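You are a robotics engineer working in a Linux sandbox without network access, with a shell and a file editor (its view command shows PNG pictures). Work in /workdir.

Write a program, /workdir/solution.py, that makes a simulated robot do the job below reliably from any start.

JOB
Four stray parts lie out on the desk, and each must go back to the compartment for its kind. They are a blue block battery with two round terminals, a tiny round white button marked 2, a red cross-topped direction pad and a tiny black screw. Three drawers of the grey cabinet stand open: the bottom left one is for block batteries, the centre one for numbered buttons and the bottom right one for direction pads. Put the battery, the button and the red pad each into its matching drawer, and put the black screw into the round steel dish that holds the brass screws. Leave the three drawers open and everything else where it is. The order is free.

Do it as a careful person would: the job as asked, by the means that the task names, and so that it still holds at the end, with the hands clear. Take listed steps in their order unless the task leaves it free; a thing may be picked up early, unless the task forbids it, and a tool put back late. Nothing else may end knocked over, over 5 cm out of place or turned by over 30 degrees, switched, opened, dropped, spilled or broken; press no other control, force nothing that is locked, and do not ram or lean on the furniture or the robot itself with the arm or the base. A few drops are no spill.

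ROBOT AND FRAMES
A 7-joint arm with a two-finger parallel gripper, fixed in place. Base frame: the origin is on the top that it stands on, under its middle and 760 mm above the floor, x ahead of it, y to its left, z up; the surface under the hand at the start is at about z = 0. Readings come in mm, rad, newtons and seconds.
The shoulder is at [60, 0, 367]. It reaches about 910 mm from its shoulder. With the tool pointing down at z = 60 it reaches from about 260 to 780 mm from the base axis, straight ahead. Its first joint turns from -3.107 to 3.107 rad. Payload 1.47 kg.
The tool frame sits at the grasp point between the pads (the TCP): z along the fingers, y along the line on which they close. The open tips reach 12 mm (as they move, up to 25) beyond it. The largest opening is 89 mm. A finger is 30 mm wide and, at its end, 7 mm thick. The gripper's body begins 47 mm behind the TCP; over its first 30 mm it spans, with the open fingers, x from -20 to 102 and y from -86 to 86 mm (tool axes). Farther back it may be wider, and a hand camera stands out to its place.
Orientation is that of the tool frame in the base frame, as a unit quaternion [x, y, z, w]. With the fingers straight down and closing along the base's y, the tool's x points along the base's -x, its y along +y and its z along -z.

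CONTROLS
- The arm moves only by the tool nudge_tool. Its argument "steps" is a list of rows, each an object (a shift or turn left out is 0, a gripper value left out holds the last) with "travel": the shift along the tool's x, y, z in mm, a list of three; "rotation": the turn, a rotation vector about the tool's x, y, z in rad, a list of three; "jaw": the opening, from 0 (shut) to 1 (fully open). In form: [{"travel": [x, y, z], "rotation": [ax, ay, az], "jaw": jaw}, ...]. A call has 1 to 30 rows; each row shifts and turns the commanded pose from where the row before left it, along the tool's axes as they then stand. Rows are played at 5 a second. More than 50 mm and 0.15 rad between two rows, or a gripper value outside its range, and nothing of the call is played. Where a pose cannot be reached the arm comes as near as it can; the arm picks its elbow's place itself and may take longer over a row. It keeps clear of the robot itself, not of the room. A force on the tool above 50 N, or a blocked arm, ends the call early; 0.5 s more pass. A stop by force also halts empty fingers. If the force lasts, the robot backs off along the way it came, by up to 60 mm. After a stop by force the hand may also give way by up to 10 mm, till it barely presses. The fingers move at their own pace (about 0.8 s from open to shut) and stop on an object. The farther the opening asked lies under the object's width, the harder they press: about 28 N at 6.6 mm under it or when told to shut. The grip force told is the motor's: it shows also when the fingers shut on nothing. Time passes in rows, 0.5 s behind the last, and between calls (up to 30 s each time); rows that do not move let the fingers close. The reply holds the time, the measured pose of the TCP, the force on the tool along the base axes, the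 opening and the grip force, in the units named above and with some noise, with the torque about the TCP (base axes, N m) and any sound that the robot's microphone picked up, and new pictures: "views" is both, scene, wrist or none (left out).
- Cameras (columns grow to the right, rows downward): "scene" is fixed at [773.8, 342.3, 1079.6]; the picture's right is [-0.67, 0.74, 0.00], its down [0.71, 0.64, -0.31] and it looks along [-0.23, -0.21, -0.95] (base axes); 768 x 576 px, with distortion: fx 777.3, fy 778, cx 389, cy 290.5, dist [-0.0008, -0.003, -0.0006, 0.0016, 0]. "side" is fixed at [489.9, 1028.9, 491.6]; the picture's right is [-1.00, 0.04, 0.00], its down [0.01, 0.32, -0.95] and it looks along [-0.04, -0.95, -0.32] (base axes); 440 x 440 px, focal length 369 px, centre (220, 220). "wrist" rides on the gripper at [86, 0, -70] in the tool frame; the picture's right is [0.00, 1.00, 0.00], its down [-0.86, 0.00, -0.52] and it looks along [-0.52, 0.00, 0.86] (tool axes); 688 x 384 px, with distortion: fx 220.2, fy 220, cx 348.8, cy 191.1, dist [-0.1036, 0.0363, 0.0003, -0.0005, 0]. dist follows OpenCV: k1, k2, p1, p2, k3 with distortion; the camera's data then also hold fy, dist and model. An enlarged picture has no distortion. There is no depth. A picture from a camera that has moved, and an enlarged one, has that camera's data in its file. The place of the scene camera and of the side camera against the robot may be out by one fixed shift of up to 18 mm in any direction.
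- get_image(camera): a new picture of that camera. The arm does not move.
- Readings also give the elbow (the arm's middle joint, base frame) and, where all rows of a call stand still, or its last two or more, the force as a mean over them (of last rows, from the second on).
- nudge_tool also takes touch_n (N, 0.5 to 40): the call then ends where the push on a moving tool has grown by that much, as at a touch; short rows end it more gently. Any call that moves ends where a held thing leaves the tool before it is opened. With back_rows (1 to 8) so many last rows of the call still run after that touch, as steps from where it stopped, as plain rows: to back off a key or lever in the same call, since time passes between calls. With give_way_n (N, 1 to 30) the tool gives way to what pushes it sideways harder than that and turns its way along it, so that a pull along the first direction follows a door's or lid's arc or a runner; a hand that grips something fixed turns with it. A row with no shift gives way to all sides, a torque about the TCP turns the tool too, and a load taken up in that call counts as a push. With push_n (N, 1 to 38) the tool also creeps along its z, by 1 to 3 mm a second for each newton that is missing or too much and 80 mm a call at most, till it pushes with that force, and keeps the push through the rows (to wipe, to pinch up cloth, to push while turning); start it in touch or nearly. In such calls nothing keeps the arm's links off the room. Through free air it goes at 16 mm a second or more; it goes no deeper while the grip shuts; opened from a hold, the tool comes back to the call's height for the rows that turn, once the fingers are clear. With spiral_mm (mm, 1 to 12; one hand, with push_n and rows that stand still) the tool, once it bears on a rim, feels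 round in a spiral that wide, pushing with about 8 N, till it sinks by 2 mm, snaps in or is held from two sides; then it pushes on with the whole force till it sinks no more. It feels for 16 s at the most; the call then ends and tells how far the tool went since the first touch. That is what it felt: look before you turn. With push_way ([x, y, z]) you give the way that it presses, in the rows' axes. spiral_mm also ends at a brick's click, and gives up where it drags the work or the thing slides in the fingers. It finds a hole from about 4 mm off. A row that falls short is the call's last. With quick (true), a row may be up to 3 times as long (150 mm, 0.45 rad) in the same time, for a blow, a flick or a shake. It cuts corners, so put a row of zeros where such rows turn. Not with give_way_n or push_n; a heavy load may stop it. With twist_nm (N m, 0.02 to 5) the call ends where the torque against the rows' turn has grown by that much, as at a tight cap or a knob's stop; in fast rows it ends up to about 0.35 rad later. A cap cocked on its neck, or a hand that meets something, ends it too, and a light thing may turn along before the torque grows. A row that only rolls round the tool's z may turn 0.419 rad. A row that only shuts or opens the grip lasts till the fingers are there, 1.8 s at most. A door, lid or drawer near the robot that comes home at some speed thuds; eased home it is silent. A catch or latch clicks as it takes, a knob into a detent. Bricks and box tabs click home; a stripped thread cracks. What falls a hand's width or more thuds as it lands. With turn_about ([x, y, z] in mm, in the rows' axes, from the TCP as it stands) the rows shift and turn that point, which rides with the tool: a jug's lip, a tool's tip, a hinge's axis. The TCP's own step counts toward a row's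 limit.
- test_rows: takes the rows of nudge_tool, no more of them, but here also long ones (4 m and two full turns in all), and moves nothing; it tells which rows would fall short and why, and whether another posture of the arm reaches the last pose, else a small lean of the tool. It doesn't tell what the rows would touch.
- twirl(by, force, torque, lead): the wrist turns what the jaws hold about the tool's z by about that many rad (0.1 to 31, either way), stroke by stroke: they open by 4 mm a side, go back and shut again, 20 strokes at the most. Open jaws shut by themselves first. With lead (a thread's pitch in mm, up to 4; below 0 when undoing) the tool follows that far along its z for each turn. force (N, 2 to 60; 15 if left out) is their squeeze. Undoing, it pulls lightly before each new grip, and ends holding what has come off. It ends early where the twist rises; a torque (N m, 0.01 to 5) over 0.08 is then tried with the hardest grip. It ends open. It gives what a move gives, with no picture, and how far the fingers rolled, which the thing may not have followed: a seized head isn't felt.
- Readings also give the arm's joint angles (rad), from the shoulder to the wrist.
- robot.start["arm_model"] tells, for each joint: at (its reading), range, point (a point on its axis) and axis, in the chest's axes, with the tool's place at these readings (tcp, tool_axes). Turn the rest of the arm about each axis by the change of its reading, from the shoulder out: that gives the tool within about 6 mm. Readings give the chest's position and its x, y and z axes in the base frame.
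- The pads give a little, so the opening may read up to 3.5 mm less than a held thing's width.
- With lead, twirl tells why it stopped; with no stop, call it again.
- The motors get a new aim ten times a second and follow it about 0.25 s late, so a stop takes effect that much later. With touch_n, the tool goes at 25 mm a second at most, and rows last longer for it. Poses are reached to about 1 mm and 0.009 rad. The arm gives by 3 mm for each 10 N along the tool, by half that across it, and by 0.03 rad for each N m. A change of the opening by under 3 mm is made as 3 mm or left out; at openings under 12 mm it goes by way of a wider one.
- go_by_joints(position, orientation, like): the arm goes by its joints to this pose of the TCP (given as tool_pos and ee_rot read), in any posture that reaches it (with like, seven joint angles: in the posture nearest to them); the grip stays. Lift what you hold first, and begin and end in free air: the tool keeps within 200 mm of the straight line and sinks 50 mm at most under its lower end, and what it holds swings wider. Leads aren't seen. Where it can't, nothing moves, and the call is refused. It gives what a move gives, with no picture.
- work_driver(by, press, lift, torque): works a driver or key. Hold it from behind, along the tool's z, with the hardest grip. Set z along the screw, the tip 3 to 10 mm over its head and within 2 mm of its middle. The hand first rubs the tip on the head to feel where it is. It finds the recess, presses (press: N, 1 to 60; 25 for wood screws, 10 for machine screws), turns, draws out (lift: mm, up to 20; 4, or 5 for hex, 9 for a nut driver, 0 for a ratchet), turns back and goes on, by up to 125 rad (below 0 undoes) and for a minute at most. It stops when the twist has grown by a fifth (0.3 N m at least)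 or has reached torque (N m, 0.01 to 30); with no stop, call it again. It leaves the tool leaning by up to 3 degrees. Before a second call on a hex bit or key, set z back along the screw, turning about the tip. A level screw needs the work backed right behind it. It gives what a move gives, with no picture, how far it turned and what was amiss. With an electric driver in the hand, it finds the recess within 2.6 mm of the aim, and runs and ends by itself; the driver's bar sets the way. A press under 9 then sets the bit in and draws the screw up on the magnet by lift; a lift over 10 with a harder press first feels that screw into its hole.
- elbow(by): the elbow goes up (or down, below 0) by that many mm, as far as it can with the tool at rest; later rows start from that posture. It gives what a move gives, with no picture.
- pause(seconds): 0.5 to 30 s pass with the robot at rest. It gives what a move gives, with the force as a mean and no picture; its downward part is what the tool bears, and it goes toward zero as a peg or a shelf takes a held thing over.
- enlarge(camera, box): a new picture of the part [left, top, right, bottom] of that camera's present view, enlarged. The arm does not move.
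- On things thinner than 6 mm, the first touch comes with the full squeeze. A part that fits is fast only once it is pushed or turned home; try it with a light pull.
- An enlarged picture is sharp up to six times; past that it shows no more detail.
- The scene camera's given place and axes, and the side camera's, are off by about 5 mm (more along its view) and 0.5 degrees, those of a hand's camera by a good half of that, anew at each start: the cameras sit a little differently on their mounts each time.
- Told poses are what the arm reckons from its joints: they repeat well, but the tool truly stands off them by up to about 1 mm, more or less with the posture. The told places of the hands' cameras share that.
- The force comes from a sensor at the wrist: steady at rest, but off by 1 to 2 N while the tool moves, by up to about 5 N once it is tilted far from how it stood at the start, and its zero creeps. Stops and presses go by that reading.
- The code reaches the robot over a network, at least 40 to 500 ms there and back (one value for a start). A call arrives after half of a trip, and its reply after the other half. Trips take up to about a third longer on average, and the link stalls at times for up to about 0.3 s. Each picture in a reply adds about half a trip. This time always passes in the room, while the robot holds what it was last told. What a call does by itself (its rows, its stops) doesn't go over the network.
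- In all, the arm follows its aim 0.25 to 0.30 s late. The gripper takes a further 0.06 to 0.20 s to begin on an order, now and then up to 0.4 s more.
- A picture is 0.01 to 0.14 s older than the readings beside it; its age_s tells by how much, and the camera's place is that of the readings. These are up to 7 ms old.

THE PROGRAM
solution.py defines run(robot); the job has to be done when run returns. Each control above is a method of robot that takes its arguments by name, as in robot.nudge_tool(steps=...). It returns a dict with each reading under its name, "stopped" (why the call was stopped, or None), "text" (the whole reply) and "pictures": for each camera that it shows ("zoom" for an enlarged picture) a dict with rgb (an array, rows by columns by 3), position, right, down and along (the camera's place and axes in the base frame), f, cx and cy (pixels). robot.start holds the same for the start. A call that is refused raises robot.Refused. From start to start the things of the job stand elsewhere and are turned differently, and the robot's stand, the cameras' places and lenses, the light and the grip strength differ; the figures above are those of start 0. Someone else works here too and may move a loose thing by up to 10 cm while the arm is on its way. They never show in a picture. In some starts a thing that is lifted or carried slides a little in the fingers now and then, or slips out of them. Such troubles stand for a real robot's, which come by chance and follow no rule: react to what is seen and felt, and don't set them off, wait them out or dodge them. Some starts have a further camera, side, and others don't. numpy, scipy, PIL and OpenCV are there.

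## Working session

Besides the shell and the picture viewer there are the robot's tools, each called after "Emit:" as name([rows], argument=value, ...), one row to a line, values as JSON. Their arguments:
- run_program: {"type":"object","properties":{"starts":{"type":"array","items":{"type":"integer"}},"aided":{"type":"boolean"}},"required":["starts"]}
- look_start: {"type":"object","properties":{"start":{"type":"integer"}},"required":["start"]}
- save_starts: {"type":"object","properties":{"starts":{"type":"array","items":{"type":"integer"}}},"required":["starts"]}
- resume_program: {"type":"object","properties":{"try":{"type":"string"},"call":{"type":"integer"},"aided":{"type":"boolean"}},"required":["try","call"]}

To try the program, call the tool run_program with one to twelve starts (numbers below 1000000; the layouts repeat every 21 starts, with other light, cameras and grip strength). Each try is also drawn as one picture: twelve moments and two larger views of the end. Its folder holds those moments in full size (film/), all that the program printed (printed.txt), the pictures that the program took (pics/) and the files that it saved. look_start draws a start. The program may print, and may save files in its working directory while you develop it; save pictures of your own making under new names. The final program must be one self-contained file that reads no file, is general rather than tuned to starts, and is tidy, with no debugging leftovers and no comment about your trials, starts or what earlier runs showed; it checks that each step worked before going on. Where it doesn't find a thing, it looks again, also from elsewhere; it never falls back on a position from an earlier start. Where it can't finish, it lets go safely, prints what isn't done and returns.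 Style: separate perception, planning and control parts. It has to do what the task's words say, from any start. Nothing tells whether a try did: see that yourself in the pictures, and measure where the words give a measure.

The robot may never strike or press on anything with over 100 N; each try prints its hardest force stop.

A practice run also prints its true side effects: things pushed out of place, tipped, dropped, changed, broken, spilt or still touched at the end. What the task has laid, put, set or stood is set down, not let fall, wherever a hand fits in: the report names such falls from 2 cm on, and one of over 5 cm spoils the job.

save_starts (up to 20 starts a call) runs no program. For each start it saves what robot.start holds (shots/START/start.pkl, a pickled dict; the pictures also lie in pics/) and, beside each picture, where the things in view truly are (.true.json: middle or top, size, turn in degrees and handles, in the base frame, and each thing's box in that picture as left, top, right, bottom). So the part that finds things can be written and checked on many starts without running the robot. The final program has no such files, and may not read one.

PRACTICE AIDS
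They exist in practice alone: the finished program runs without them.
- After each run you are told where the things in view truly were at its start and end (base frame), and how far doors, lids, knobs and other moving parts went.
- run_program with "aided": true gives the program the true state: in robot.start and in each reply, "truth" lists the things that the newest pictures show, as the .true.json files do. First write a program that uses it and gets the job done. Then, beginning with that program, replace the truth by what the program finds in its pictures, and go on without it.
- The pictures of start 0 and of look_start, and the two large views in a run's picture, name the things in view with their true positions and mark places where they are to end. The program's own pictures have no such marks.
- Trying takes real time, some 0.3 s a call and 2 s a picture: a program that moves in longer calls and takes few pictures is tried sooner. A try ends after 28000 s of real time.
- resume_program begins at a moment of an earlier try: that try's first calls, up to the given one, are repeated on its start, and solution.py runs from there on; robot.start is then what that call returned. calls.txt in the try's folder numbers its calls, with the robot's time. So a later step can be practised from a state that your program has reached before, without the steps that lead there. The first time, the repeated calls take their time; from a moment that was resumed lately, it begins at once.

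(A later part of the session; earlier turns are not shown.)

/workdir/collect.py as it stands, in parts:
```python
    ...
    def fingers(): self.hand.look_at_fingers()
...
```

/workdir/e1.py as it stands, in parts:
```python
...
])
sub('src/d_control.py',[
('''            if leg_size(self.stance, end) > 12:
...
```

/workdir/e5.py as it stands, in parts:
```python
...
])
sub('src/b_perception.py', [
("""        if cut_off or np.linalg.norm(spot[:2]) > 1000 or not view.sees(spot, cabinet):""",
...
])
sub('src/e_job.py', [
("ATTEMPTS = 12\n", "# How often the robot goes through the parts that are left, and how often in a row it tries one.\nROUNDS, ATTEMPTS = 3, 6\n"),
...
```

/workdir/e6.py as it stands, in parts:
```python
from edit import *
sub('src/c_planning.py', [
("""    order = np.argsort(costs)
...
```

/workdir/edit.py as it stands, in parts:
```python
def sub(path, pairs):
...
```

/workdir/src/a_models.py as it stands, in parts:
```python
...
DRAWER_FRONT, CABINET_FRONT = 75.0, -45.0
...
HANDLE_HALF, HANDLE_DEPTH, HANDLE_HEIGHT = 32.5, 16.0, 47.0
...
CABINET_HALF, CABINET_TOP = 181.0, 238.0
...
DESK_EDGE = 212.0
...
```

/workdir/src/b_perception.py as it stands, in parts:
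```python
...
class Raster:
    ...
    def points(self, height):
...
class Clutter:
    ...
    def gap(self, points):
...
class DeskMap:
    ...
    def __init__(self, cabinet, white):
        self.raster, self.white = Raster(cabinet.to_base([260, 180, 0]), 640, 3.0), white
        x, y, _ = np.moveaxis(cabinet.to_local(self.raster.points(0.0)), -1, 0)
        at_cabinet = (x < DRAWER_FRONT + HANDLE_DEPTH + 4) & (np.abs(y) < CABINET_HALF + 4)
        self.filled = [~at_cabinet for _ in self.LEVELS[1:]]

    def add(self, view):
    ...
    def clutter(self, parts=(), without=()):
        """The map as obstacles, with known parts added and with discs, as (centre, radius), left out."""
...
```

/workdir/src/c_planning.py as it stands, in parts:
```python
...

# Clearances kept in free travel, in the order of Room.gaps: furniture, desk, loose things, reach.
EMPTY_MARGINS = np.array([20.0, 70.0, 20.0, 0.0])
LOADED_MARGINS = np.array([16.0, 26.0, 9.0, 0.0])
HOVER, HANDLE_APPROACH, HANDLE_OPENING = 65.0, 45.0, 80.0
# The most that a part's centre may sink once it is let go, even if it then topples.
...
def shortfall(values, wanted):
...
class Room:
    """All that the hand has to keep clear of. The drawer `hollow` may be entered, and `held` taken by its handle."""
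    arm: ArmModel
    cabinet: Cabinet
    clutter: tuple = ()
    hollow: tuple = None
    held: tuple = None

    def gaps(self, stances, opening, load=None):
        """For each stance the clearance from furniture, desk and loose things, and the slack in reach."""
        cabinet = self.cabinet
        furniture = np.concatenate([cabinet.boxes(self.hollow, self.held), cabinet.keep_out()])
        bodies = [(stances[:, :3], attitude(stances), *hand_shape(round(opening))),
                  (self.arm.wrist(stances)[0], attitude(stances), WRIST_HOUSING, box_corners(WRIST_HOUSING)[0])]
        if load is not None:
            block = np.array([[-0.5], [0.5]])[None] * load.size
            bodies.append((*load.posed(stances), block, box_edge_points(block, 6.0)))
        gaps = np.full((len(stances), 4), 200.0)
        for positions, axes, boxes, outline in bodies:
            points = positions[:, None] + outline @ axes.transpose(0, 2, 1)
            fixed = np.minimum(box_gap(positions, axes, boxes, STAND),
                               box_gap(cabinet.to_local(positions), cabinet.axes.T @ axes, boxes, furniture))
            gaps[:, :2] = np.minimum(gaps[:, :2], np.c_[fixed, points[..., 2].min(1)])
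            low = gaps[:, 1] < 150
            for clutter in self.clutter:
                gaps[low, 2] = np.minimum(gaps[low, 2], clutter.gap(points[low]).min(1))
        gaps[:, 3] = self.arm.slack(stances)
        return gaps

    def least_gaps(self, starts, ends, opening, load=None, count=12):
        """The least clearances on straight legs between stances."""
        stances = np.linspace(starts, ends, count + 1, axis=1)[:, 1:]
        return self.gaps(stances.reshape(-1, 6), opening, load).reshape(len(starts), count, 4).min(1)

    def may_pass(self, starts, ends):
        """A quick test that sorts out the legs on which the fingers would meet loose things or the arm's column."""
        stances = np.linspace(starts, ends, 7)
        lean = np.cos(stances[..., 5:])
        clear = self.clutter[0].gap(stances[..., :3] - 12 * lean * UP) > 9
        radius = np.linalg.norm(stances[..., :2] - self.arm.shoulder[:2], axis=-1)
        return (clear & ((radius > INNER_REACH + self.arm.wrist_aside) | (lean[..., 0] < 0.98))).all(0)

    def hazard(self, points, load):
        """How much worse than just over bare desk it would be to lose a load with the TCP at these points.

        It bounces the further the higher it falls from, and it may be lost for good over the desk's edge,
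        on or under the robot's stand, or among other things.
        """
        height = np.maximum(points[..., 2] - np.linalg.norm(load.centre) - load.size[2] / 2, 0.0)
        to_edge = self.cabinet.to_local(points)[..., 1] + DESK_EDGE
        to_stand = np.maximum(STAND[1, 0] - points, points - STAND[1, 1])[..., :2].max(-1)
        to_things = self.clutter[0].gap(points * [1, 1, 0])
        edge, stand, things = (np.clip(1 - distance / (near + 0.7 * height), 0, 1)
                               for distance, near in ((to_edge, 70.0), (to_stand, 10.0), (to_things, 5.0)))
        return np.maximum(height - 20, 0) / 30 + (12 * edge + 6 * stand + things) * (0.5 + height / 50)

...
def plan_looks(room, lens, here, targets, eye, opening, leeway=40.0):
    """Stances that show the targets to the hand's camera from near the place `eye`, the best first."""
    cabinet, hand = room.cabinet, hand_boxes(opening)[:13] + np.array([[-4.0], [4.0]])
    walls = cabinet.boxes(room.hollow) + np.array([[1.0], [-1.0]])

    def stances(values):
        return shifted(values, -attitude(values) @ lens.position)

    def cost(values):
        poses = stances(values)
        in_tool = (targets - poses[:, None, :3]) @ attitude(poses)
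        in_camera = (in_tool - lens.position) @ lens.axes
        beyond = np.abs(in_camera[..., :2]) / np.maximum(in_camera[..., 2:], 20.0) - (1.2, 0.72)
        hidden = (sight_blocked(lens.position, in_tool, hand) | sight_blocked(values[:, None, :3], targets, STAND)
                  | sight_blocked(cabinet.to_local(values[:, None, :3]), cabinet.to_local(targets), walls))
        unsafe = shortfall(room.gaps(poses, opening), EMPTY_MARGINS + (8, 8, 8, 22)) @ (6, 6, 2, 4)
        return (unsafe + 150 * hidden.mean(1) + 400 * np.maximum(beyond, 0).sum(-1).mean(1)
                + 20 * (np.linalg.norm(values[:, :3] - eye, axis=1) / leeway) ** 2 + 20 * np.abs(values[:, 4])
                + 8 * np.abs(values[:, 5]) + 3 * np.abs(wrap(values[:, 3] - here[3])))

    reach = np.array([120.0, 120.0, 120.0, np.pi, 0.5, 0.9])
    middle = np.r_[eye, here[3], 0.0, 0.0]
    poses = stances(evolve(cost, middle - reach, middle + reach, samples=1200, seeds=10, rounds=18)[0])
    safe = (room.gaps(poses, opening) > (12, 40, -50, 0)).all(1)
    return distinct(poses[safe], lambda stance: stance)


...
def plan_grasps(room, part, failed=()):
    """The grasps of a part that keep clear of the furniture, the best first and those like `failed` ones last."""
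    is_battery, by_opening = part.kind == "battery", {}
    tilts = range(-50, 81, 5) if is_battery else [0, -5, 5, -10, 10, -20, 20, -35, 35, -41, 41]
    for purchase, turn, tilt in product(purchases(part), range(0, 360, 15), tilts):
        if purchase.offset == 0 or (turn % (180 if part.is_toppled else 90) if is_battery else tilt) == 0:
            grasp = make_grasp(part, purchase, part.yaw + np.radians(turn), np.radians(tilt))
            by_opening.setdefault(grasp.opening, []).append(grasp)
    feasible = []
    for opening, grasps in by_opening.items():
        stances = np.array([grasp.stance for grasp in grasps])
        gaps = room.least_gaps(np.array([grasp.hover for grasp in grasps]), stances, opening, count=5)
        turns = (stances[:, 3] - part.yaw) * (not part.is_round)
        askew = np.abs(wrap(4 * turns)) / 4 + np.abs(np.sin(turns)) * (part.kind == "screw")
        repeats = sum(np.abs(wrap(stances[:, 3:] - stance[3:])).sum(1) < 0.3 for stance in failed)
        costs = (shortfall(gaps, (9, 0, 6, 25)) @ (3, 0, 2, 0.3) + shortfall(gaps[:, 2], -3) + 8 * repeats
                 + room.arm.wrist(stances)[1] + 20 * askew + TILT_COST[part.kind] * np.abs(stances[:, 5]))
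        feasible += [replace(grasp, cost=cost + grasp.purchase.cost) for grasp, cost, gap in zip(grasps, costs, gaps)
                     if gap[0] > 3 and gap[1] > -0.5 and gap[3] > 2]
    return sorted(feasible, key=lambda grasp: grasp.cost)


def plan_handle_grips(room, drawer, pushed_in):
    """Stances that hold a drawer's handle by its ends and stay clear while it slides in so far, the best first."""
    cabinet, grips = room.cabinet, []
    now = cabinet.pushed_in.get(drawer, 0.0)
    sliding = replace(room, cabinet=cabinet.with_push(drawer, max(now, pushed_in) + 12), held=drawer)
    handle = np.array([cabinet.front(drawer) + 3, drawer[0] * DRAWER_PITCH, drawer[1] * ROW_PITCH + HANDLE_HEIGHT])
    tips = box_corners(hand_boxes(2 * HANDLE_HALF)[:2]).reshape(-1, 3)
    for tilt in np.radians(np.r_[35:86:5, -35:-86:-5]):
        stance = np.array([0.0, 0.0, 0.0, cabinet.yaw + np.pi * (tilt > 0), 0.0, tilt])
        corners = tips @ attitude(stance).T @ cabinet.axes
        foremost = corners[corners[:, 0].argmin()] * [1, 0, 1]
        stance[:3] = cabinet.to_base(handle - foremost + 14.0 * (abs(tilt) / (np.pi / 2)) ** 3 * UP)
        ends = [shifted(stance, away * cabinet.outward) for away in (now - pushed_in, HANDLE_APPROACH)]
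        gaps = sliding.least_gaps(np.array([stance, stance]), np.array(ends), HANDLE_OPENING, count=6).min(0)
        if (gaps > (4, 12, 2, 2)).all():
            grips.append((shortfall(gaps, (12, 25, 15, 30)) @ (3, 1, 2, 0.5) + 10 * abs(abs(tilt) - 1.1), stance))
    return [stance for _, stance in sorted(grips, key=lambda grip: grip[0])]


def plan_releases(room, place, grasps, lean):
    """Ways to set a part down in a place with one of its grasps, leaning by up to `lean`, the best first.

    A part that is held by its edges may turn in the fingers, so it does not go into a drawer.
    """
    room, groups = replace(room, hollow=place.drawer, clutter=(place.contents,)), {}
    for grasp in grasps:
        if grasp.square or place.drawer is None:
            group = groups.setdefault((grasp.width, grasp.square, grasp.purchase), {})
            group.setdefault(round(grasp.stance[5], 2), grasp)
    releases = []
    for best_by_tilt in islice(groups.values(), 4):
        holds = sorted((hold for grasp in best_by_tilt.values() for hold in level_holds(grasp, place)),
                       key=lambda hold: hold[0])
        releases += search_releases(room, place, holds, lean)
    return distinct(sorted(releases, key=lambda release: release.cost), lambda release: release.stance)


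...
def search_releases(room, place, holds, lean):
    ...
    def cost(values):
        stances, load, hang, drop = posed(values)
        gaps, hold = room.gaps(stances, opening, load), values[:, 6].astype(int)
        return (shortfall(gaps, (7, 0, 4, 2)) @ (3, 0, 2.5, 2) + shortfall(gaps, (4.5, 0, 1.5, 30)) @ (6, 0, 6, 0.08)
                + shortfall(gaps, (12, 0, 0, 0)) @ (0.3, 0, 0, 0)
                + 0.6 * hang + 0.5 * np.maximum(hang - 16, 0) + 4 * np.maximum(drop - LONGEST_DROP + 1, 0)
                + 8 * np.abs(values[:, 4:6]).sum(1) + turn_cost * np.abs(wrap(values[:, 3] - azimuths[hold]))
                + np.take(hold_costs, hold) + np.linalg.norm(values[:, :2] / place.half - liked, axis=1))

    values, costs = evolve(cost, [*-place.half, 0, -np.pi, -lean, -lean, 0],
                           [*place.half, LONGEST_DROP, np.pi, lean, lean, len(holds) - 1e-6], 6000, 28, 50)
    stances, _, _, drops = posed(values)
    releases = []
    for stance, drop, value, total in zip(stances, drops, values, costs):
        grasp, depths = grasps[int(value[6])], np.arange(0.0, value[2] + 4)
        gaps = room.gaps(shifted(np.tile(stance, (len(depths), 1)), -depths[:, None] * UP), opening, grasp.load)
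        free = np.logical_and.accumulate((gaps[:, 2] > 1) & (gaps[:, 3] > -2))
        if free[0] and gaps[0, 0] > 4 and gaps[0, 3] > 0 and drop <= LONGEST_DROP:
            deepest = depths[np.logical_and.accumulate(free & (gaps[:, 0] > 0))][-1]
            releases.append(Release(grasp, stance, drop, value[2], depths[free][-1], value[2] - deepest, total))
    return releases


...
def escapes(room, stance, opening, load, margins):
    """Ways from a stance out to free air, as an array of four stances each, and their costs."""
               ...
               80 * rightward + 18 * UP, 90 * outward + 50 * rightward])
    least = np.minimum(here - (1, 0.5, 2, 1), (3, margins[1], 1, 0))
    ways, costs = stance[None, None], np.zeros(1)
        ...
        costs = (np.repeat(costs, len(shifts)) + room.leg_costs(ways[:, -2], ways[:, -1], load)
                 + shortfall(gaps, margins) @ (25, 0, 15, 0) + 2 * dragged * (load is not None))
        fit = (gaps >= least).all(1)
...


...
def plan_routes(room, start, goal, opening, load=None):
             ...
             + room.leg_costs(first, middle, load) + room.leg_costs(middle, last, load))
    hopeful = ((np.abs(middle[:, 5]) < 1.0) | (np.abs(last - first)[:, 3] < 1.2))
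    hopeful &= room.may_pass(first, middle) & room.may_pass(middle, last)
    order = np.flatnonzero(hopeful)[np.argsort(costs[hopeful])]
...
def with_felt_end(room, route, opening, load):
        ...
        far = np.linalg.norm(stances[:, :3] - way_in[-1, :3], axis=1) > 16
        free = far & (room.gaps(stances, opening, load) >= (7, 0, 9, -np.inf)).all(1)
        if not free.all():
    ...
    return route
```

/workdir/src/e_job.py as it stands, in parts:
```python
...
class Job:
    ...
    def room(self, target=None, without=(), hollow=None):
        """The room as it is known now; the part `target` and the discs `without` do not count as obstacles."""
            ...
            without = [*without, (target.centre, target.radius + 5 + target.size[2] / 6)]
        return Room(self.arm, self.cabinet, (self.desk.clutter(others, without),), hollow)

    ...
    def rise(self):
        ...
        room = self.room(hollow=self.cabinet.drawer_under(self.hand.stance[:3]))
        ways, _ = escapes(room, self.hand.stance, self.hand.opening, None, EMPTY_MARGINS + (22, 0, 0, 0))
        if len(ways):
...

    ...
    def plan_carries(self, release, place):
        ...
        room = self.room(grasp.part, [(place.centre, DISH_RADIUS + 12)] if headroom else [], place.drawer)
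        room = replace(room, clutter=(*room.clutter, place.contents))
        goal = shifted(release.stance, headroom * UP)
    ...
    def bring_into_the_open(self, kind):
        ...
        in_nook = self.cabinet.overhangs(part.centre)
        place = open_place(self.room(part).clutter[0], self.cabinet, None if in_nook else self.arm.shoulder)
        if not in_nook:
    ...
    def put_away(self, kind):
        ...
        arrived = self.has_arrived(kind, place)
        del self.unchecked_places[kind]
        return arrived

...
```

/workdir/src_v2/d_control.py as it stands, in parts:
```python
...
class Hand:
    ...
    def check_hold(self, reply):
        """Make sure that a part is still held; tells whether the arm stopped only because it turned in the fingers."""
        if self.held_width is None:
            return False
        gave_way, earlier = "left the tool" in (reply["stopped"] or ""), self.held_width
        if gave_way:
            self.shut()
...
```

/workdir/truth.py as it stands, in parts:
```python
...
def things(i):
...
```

```bash
cd /workdir && cat > e7.py <<'E'
from edit import *
sub('src/c_planning.py', [
("""# Clearances kept in free travel, in the order of Room.gaps: furniture, desk, loose things, reach.
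EMPTY_MARGINS = np.array([20.0, 70.0, 20.0, 0.0])
LOADED_MARGINS = np.array([16.0, 26.0, 9.0, 0.0])
""", """# Clearances kept in free travel, in the order of Room.gaps: furniture, desk, loose things, reach, contents.
EMPTY_MARGINS = np.array([20.0, 70.0, 20.0, 0.0, 0.0])
LOADED_MARGINS = np.array([16.0, 26.0, 9.0, 0.0, 9.0])
"""),
('''    """All that the hand has to keep clear of. The drawer `hollow` may be entered, and `held` taken by its handle."""
    arm: ArmModel
    cabinet: Cabinet
    clutter: tuple = ()
    hollow: tuple = None
    held: tuple = None

    def gaps(self, stances, opening, load=None):
        """For each stance the clearance from furniture, desk and loose things, and the slack in reach."""
''', '''    """All that the hand has to keep clear of, with the `contents` of the place that it is bound for.

    The drawer `hollow` may be entered, and `held` taken by its handle.
    """
    arm: ArmModel
    cabinet: Cabinet
    clutter: Clutter
    hollow: tuple = None
    held: tuple = None
    contents: Clutter = None

    def gaps(self, stances, opening, load=None):
        """For each stance: clearance from furniture, desk and loose things, slack in reach, clearance from contents."""
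'''),
("np.full((len(stances), 4), 200.0)", "np.full((len(stances), 5), 200.0)"),
("""            for clutter in self.clutter:
                gaps[low, 2] = np.minimum(gaps[low, 2], clutter.gap(points[low]).min(1))
""", """            for column, things in ((2, self.clutter), (4, self.contents)):
                if things is not None:
                    gaps[low, column] = np.minimum(gaps[low, column], things.gap(points[low]).min(1))
"""),
("reshape(len(starts), count, 4).min(1)", "reshape(len(starts), count, -1).min(1)"),
("clear = self.clutter[0].gap(", "clear = self.clutter.gap("),
("to_things = self.clutter[0].gap(", "to_things = self.clutter.gap("),
("EMPTY_MARGINS + (8, 8, 8, 22)) @ (6, 6, 2, 4)", "EMPTY_MARGINS + (8, 8, 8, 22, 0)) @ (6, 6, 2, 4, 0)"),
("> (12, 40, -50, 0)).all(1)", "> (12, 40, -50, 0, 0)).all(1)"),
("shortfall(gaps, (9, 0, 6, 25)) @ (3, 0, 2, 0.3)", "shortfall(gaps, (9, 0, 6, 25, 0)) @ (3, 0, 2, 0.3, 0)"),
("""        if (gaps > (4, 12, 2, 2)).all():
            grips.append((shortfall(gaps, (12, 25, 15, 30)) @ (3, 1, 2, 0.5) + 10 * abs(abs(tilt) - 1.1), stance))
""", """        if (gaps > (4, 12, 2, 2, 0)).all():
            cost = shortfall(gaps, (12, 25, 15, 30, 0)) @ (3, 1, 2, 0.5, 0) + 10 * abs(abs(tilt) - 1.1)
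            grips.append((cost, stance))
"""),
("replace(room, hollow=place.drawer, clutter=(place.contents,)), {}", "replace(room, clutter=None, hollow=place.drawer, contents=place.contents), {}"),
("""        return (shortfall(gaps, (7, 0, 4, 2)) @ (3, 0, 2.5, 2) + shortfall(gaps, (4.5, 0, 1.5, 30)) @ (6, 0, 6, 0.08)
                + shortfall(gaps, (12, 0, 0, 0)) @ (0.3, 0, 0, 0)
                + 0.6 * hang""", """        return (shortfall(gaps, (4.5, 0, 0, 2, 1.5)) @ (6, 0, 0, 2, 6)
                + shortfall(gaps, (7, 0, 0, 0, 4)) @ (3, 0, 0, 0, 2.5)
                + shortfall(gaps, (12, 0, 0, 30, 9)) @ (0.3, 0, 0, 0.08, 0.2)
                + 0.6 * hang"""),
("np.logical_and.accumulate((gaps[:, 2] > 1) & (gaps[:, 3] > -2))", "np.logical_and.accumulate((gaps[:, 4] > 1) & (gaps[:, 3] > -2))"),
("np.minimum(here - (1, 0.5, 2, 1), (3, margins[1], 1, 0))", "np.minimum(here - (1, 0.5, 2, 1, 1), (3, margins[1], 1, 0, 3))"),
("@ (25, 0, 15, 0) + 2 * dragged", "@ (25, 0, 15, 0, 25) + 2 * dragged"),
(">= (7, 0, 9, -np.inf)).all(1)", ">= (7, 0, 9, -np.inf, 9)).all(1)"),
("    hopeful = ((np.abs(middle[:, 5]) < 1.0) | (np.abs(last - first)[:, 3] < 1.2))\n", "    hopeful = (np.abs(middle[:, 5]) < 1.0) | (np.abs(last - first)[:, 3] < 1.2)\n"),
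])
sub('src/e_job.py', [
("(self.desk.clutter(others, without),), hollow)", "self.desk.clutter(others, without), hollow)"),
("EMPTY_MARGINS + (22, 0, 0, 0))", "EMPTY_MARGINS + (22, 0, 0, 0, 0))"),
("replace(room, clutter=(*room.clutter, place.contents))", "replace(room, contents=place.contents)"),
("self.room(part).clutter[0]", "self.room(part).clutter"),
("        del self.unchecked_places[kind]\n", "        self.unchecked_places.pop(kind, None)\n"),
])
sub('src/b_perception.py', [
("""        at_cabinet = (x < DRAWER_FRONT + HANDLE_DEPTH + 4) & (np.abs(y) < CABINET_HALF + 4)
        self.filled = [~at_cabinet for _ in self.LEVELS[1:]]
""", """        at_cabinet = (x < DRAWER_FRONT + HANDLE_DEPTH + 4) & (y < CABINET_HALF + 4)
        self.filled = [~at_cabinet & (y > -DESK_EDGE) for _ in self.LEVELS[1:]]
"""),
])
sub('src/d_control.py', [
('''        """Make sure that a part is still held; tells whether the arm stopped only because it turned in the fingers."""
        if self.held_width is None:
            return False
        gave_way, earlier = "left the tool" in (reply["stopped"] or ""), self.held_width
''', '''        """Make sure that a part is still held.

        Tells whether the arm may go on after a stop: for a part that only turned in the fingers, or was missed before.
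        """
        gave_way, earlier = "left the tool" in (reply["stopped"] or ""), self.held_width
        if earlier is None:
            return gave_way
'''),
])
E
python3 e7.py && ./build.sh && sed -i 's/\.clutter\[0\]/.clutter/' t100.py && grep -n "clutter\[\|Room(" src/*.py; time python3 t100.py battery,button,pad,screw 44.117 44.121 44.125 44.118 44.119
```

```text
2362 solution.py
src/e_job.py:51:        return Room(self.arm, self.cabinet, self.desk.clutter(others, without), hollow)
44.117 L12 battery  9s tilt -20 hang -4 (325,-168,54) (325,-168,86) (270,-57,85) (146,-113,83) | (146,-113,146) (21,-113,146) (21,-113,83) (21,-113,66) felt 1 spin 117Traceback (most recent call last):
  File "/workdir/t100.py", line 44, in <module>
    for j,part,place in cases(run,sys.argv[1].split(',')):
                        ~~~~~^^^^^^^^^^^^^^^^^^^^^^^^^^^^
  File "/workdir/t100.py", line 30, in cases
    i=[i for i,e in enumerate(L['log']) if e['tag']=='look_into' and abs(cab.to_local(e['v'].position)[1]-y)<45][0]
      ~~~~~~~~~~~~~~~~~~~~~~~~~~~~~~~~~~~~~~~~~~~~~~~~~~~~~~~~~~~~~~~~~~~~~~~~~~~~~~~~~~~~~~~~~~~~~~~~~~~~~~~~~~^^^
IndexError: list index out of range

real	0m9.907s
user	0m9.401s
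sys	0m0.727s
```

```bash
cd /workdir && (time python3 t100.py battery,button,pad,screw 42.117 44.121 44.125 > o0.txt 2>&1 &) ; time python3 t100.py battery,button,pad,screw 44.118 44.119 44.123 > o1.txt 2>&1; sleep 15; cat o0.txt o1.txt
```

```text
42.117 L12 battery  9s tilt -20 hang -3 (329,-165,54) (329,-165,86) (271,-55,85) (146,-112,83) | (146,-112,146) (21,-112,146) (21,-112,83) (21,-112,66) felt 1 spin 116
42.117 L12 button  3s tilt -10 hang 11 (234,170,29) (227,158,84) (227,158,106) (156,-9,58) | (156,-9,199) (31,-9,199) (26,0,150) (24,2,132) felt 1 spin 119
42.117 L12 pad  7s tilt 0 hang 9 (181,118,25) (188,130,80) | (124,116,109) (93,116,109) (24,116,109) (24,116,87) (16,109,54) felt 3 spin -174
42.117 L12 screw  8s tilt 0 hang 4 (130,319,24) (137,307,79) (137,307,124) (137,387,142) (226,523,138) (411,534,133) (411,534,101) | (411,534,66) (411,534,46) felt 1 spin -0
44.121 L16 battery  11s tilt -25 hang -4 (211,-174,55) (211,-174,67) (211,-94,85) (142,-103,84) | (142,-103,148) (17,-103,148) (15,-106,127) (10,-115,67) felt 1 spin 87
44.121 L16 button  4s tilt -20 hang 11 (269,180,31) (276,168,86) (276,168,108) (156,9,60) | (156,9,201) (31,9,201) (21,9,151) (17,9,134) felt 1 spin 128
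44.121 L16 pad  6s tilt -5 hang 10 (217,168,27) (210,155,82) (132,121,87) | (132,121,122) (32,121,122) (27,113,74) (25,109,58) felt 1 spin -169
44.121 L16 screw  8s tilt 0 hang 4 (128,319,24) (121,331,79) (121,331,124) (121,411,142) (195,515,138) (348,534,133) (348,534,121) | (355,522,66) (355,522,46) felt 1 spin 0
44.125 L20 battery  9s tilt 50 hang 16 (328,60,62) (328,60,94) (245,-21,92) (161,-103,91) | (161,-103,155) (61,-103,155) (61,-103,96) felt 1 spin -142
44.125 L20 button  7s tilt 0 hang 8 (272,233,27) (272,233,59) (253,166,59) (193,58,64) (153,8,69) | (153,8,197) (53,8,197) (46,-3,128) felt 1 spin 110
44.125 L20 pad  7s tilt 0 hang 9 (212,178,25) (212,178,57) (168,126,58) (149,130,58) | (149,130,122) (24,130,122) (18,121,73) (17,118,56) felt 1 spin 111
44.125 L20 screw  9s tilt 0 hang 3 (130,319,24) (130,319,56) (290,319,56) (351,295,66) | (357,364,66) (357,364,46) felt 1 spin 22
44.118 L13 battery DESK 8s tilt 70 hang -4 (64,13,49) (138,2,76) | (217,-21,82) (217,-21,50) felt 1 spin -1
44.118 L13 button  7s tilt 0 hang 11 (238,74,27) (238,74,59) (141,-12,107) | (141,-12,197) (41,-12,197) (36,-3,148) (34,0,130) felt 1 spin 87
44.118 L13 pad  7s tilt -5 hang 9 (198,204,27) (205,192,82) (165,134,82) | (90,123,133) (40,123,133) (19,115,74) (13,113,58) felt 1 spin 47
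44.118 L13 screw  9s tilt 0 hang 4 (123,323,24) (130,311,79) | (293,285,66) (293,285,46) felt 1 spin -0
44.119 L14 battery  5s tilt 60 hang 11 (93,27,51) (152,-7,91) | (125,-128,142) (46,-128,142) (25,-128,142) (25,-128,82) felt 2 spin 29
44.119 L14 button  7s tilt 0 hang 11 (320,200,27) (320,200,59) (299,133,59) (147,0,107) | (147,0,197) (47,0,197) (43,0,179) (33,0,130) felt 1 spin 86
44.119 L14 pad  7s tilt 0 hang 13 (212,145,25) (212,145,57) (135,123,88) | (135,123,144) (35,123,144) (33,123,123) (28,124,64) felt 1 spin 94
44.119 L14 screw  8s tilt 0 hang 4 (129,321,24) (122,309,79) (172,309,79) (262,251,72) (436,342,65) (436,342,103) | (440,351,70) (440,351,50) felt 1 spin 16
44.123 L18 battery DESK 2s None
44.123 L18 button  7s tilt 0 hang 8 (232,70,27) (232,70,59) (128,63,133) | (128,63,197) (38,13,197) (33,4,146) (31,1,128) felt 1 spin 88
44.123 L18 pad  7s tilt 0 hang 16 (189,167,25) (189,167,57) (135,117,87) | (135,117,121) (35,117,121) (21,117,63) felt 1 spin 68
44.123 L18 screw  9s tilt 0 hang 4 (126,322,24) (126,322,56) | (401,207,66) (401,207,46) felt 1 spin -1
real	1m39.421s
user	1m32.847s
sys	0m4.979s

real	1m46.180s
user	1m39.938s
sys	0m4.678s
```

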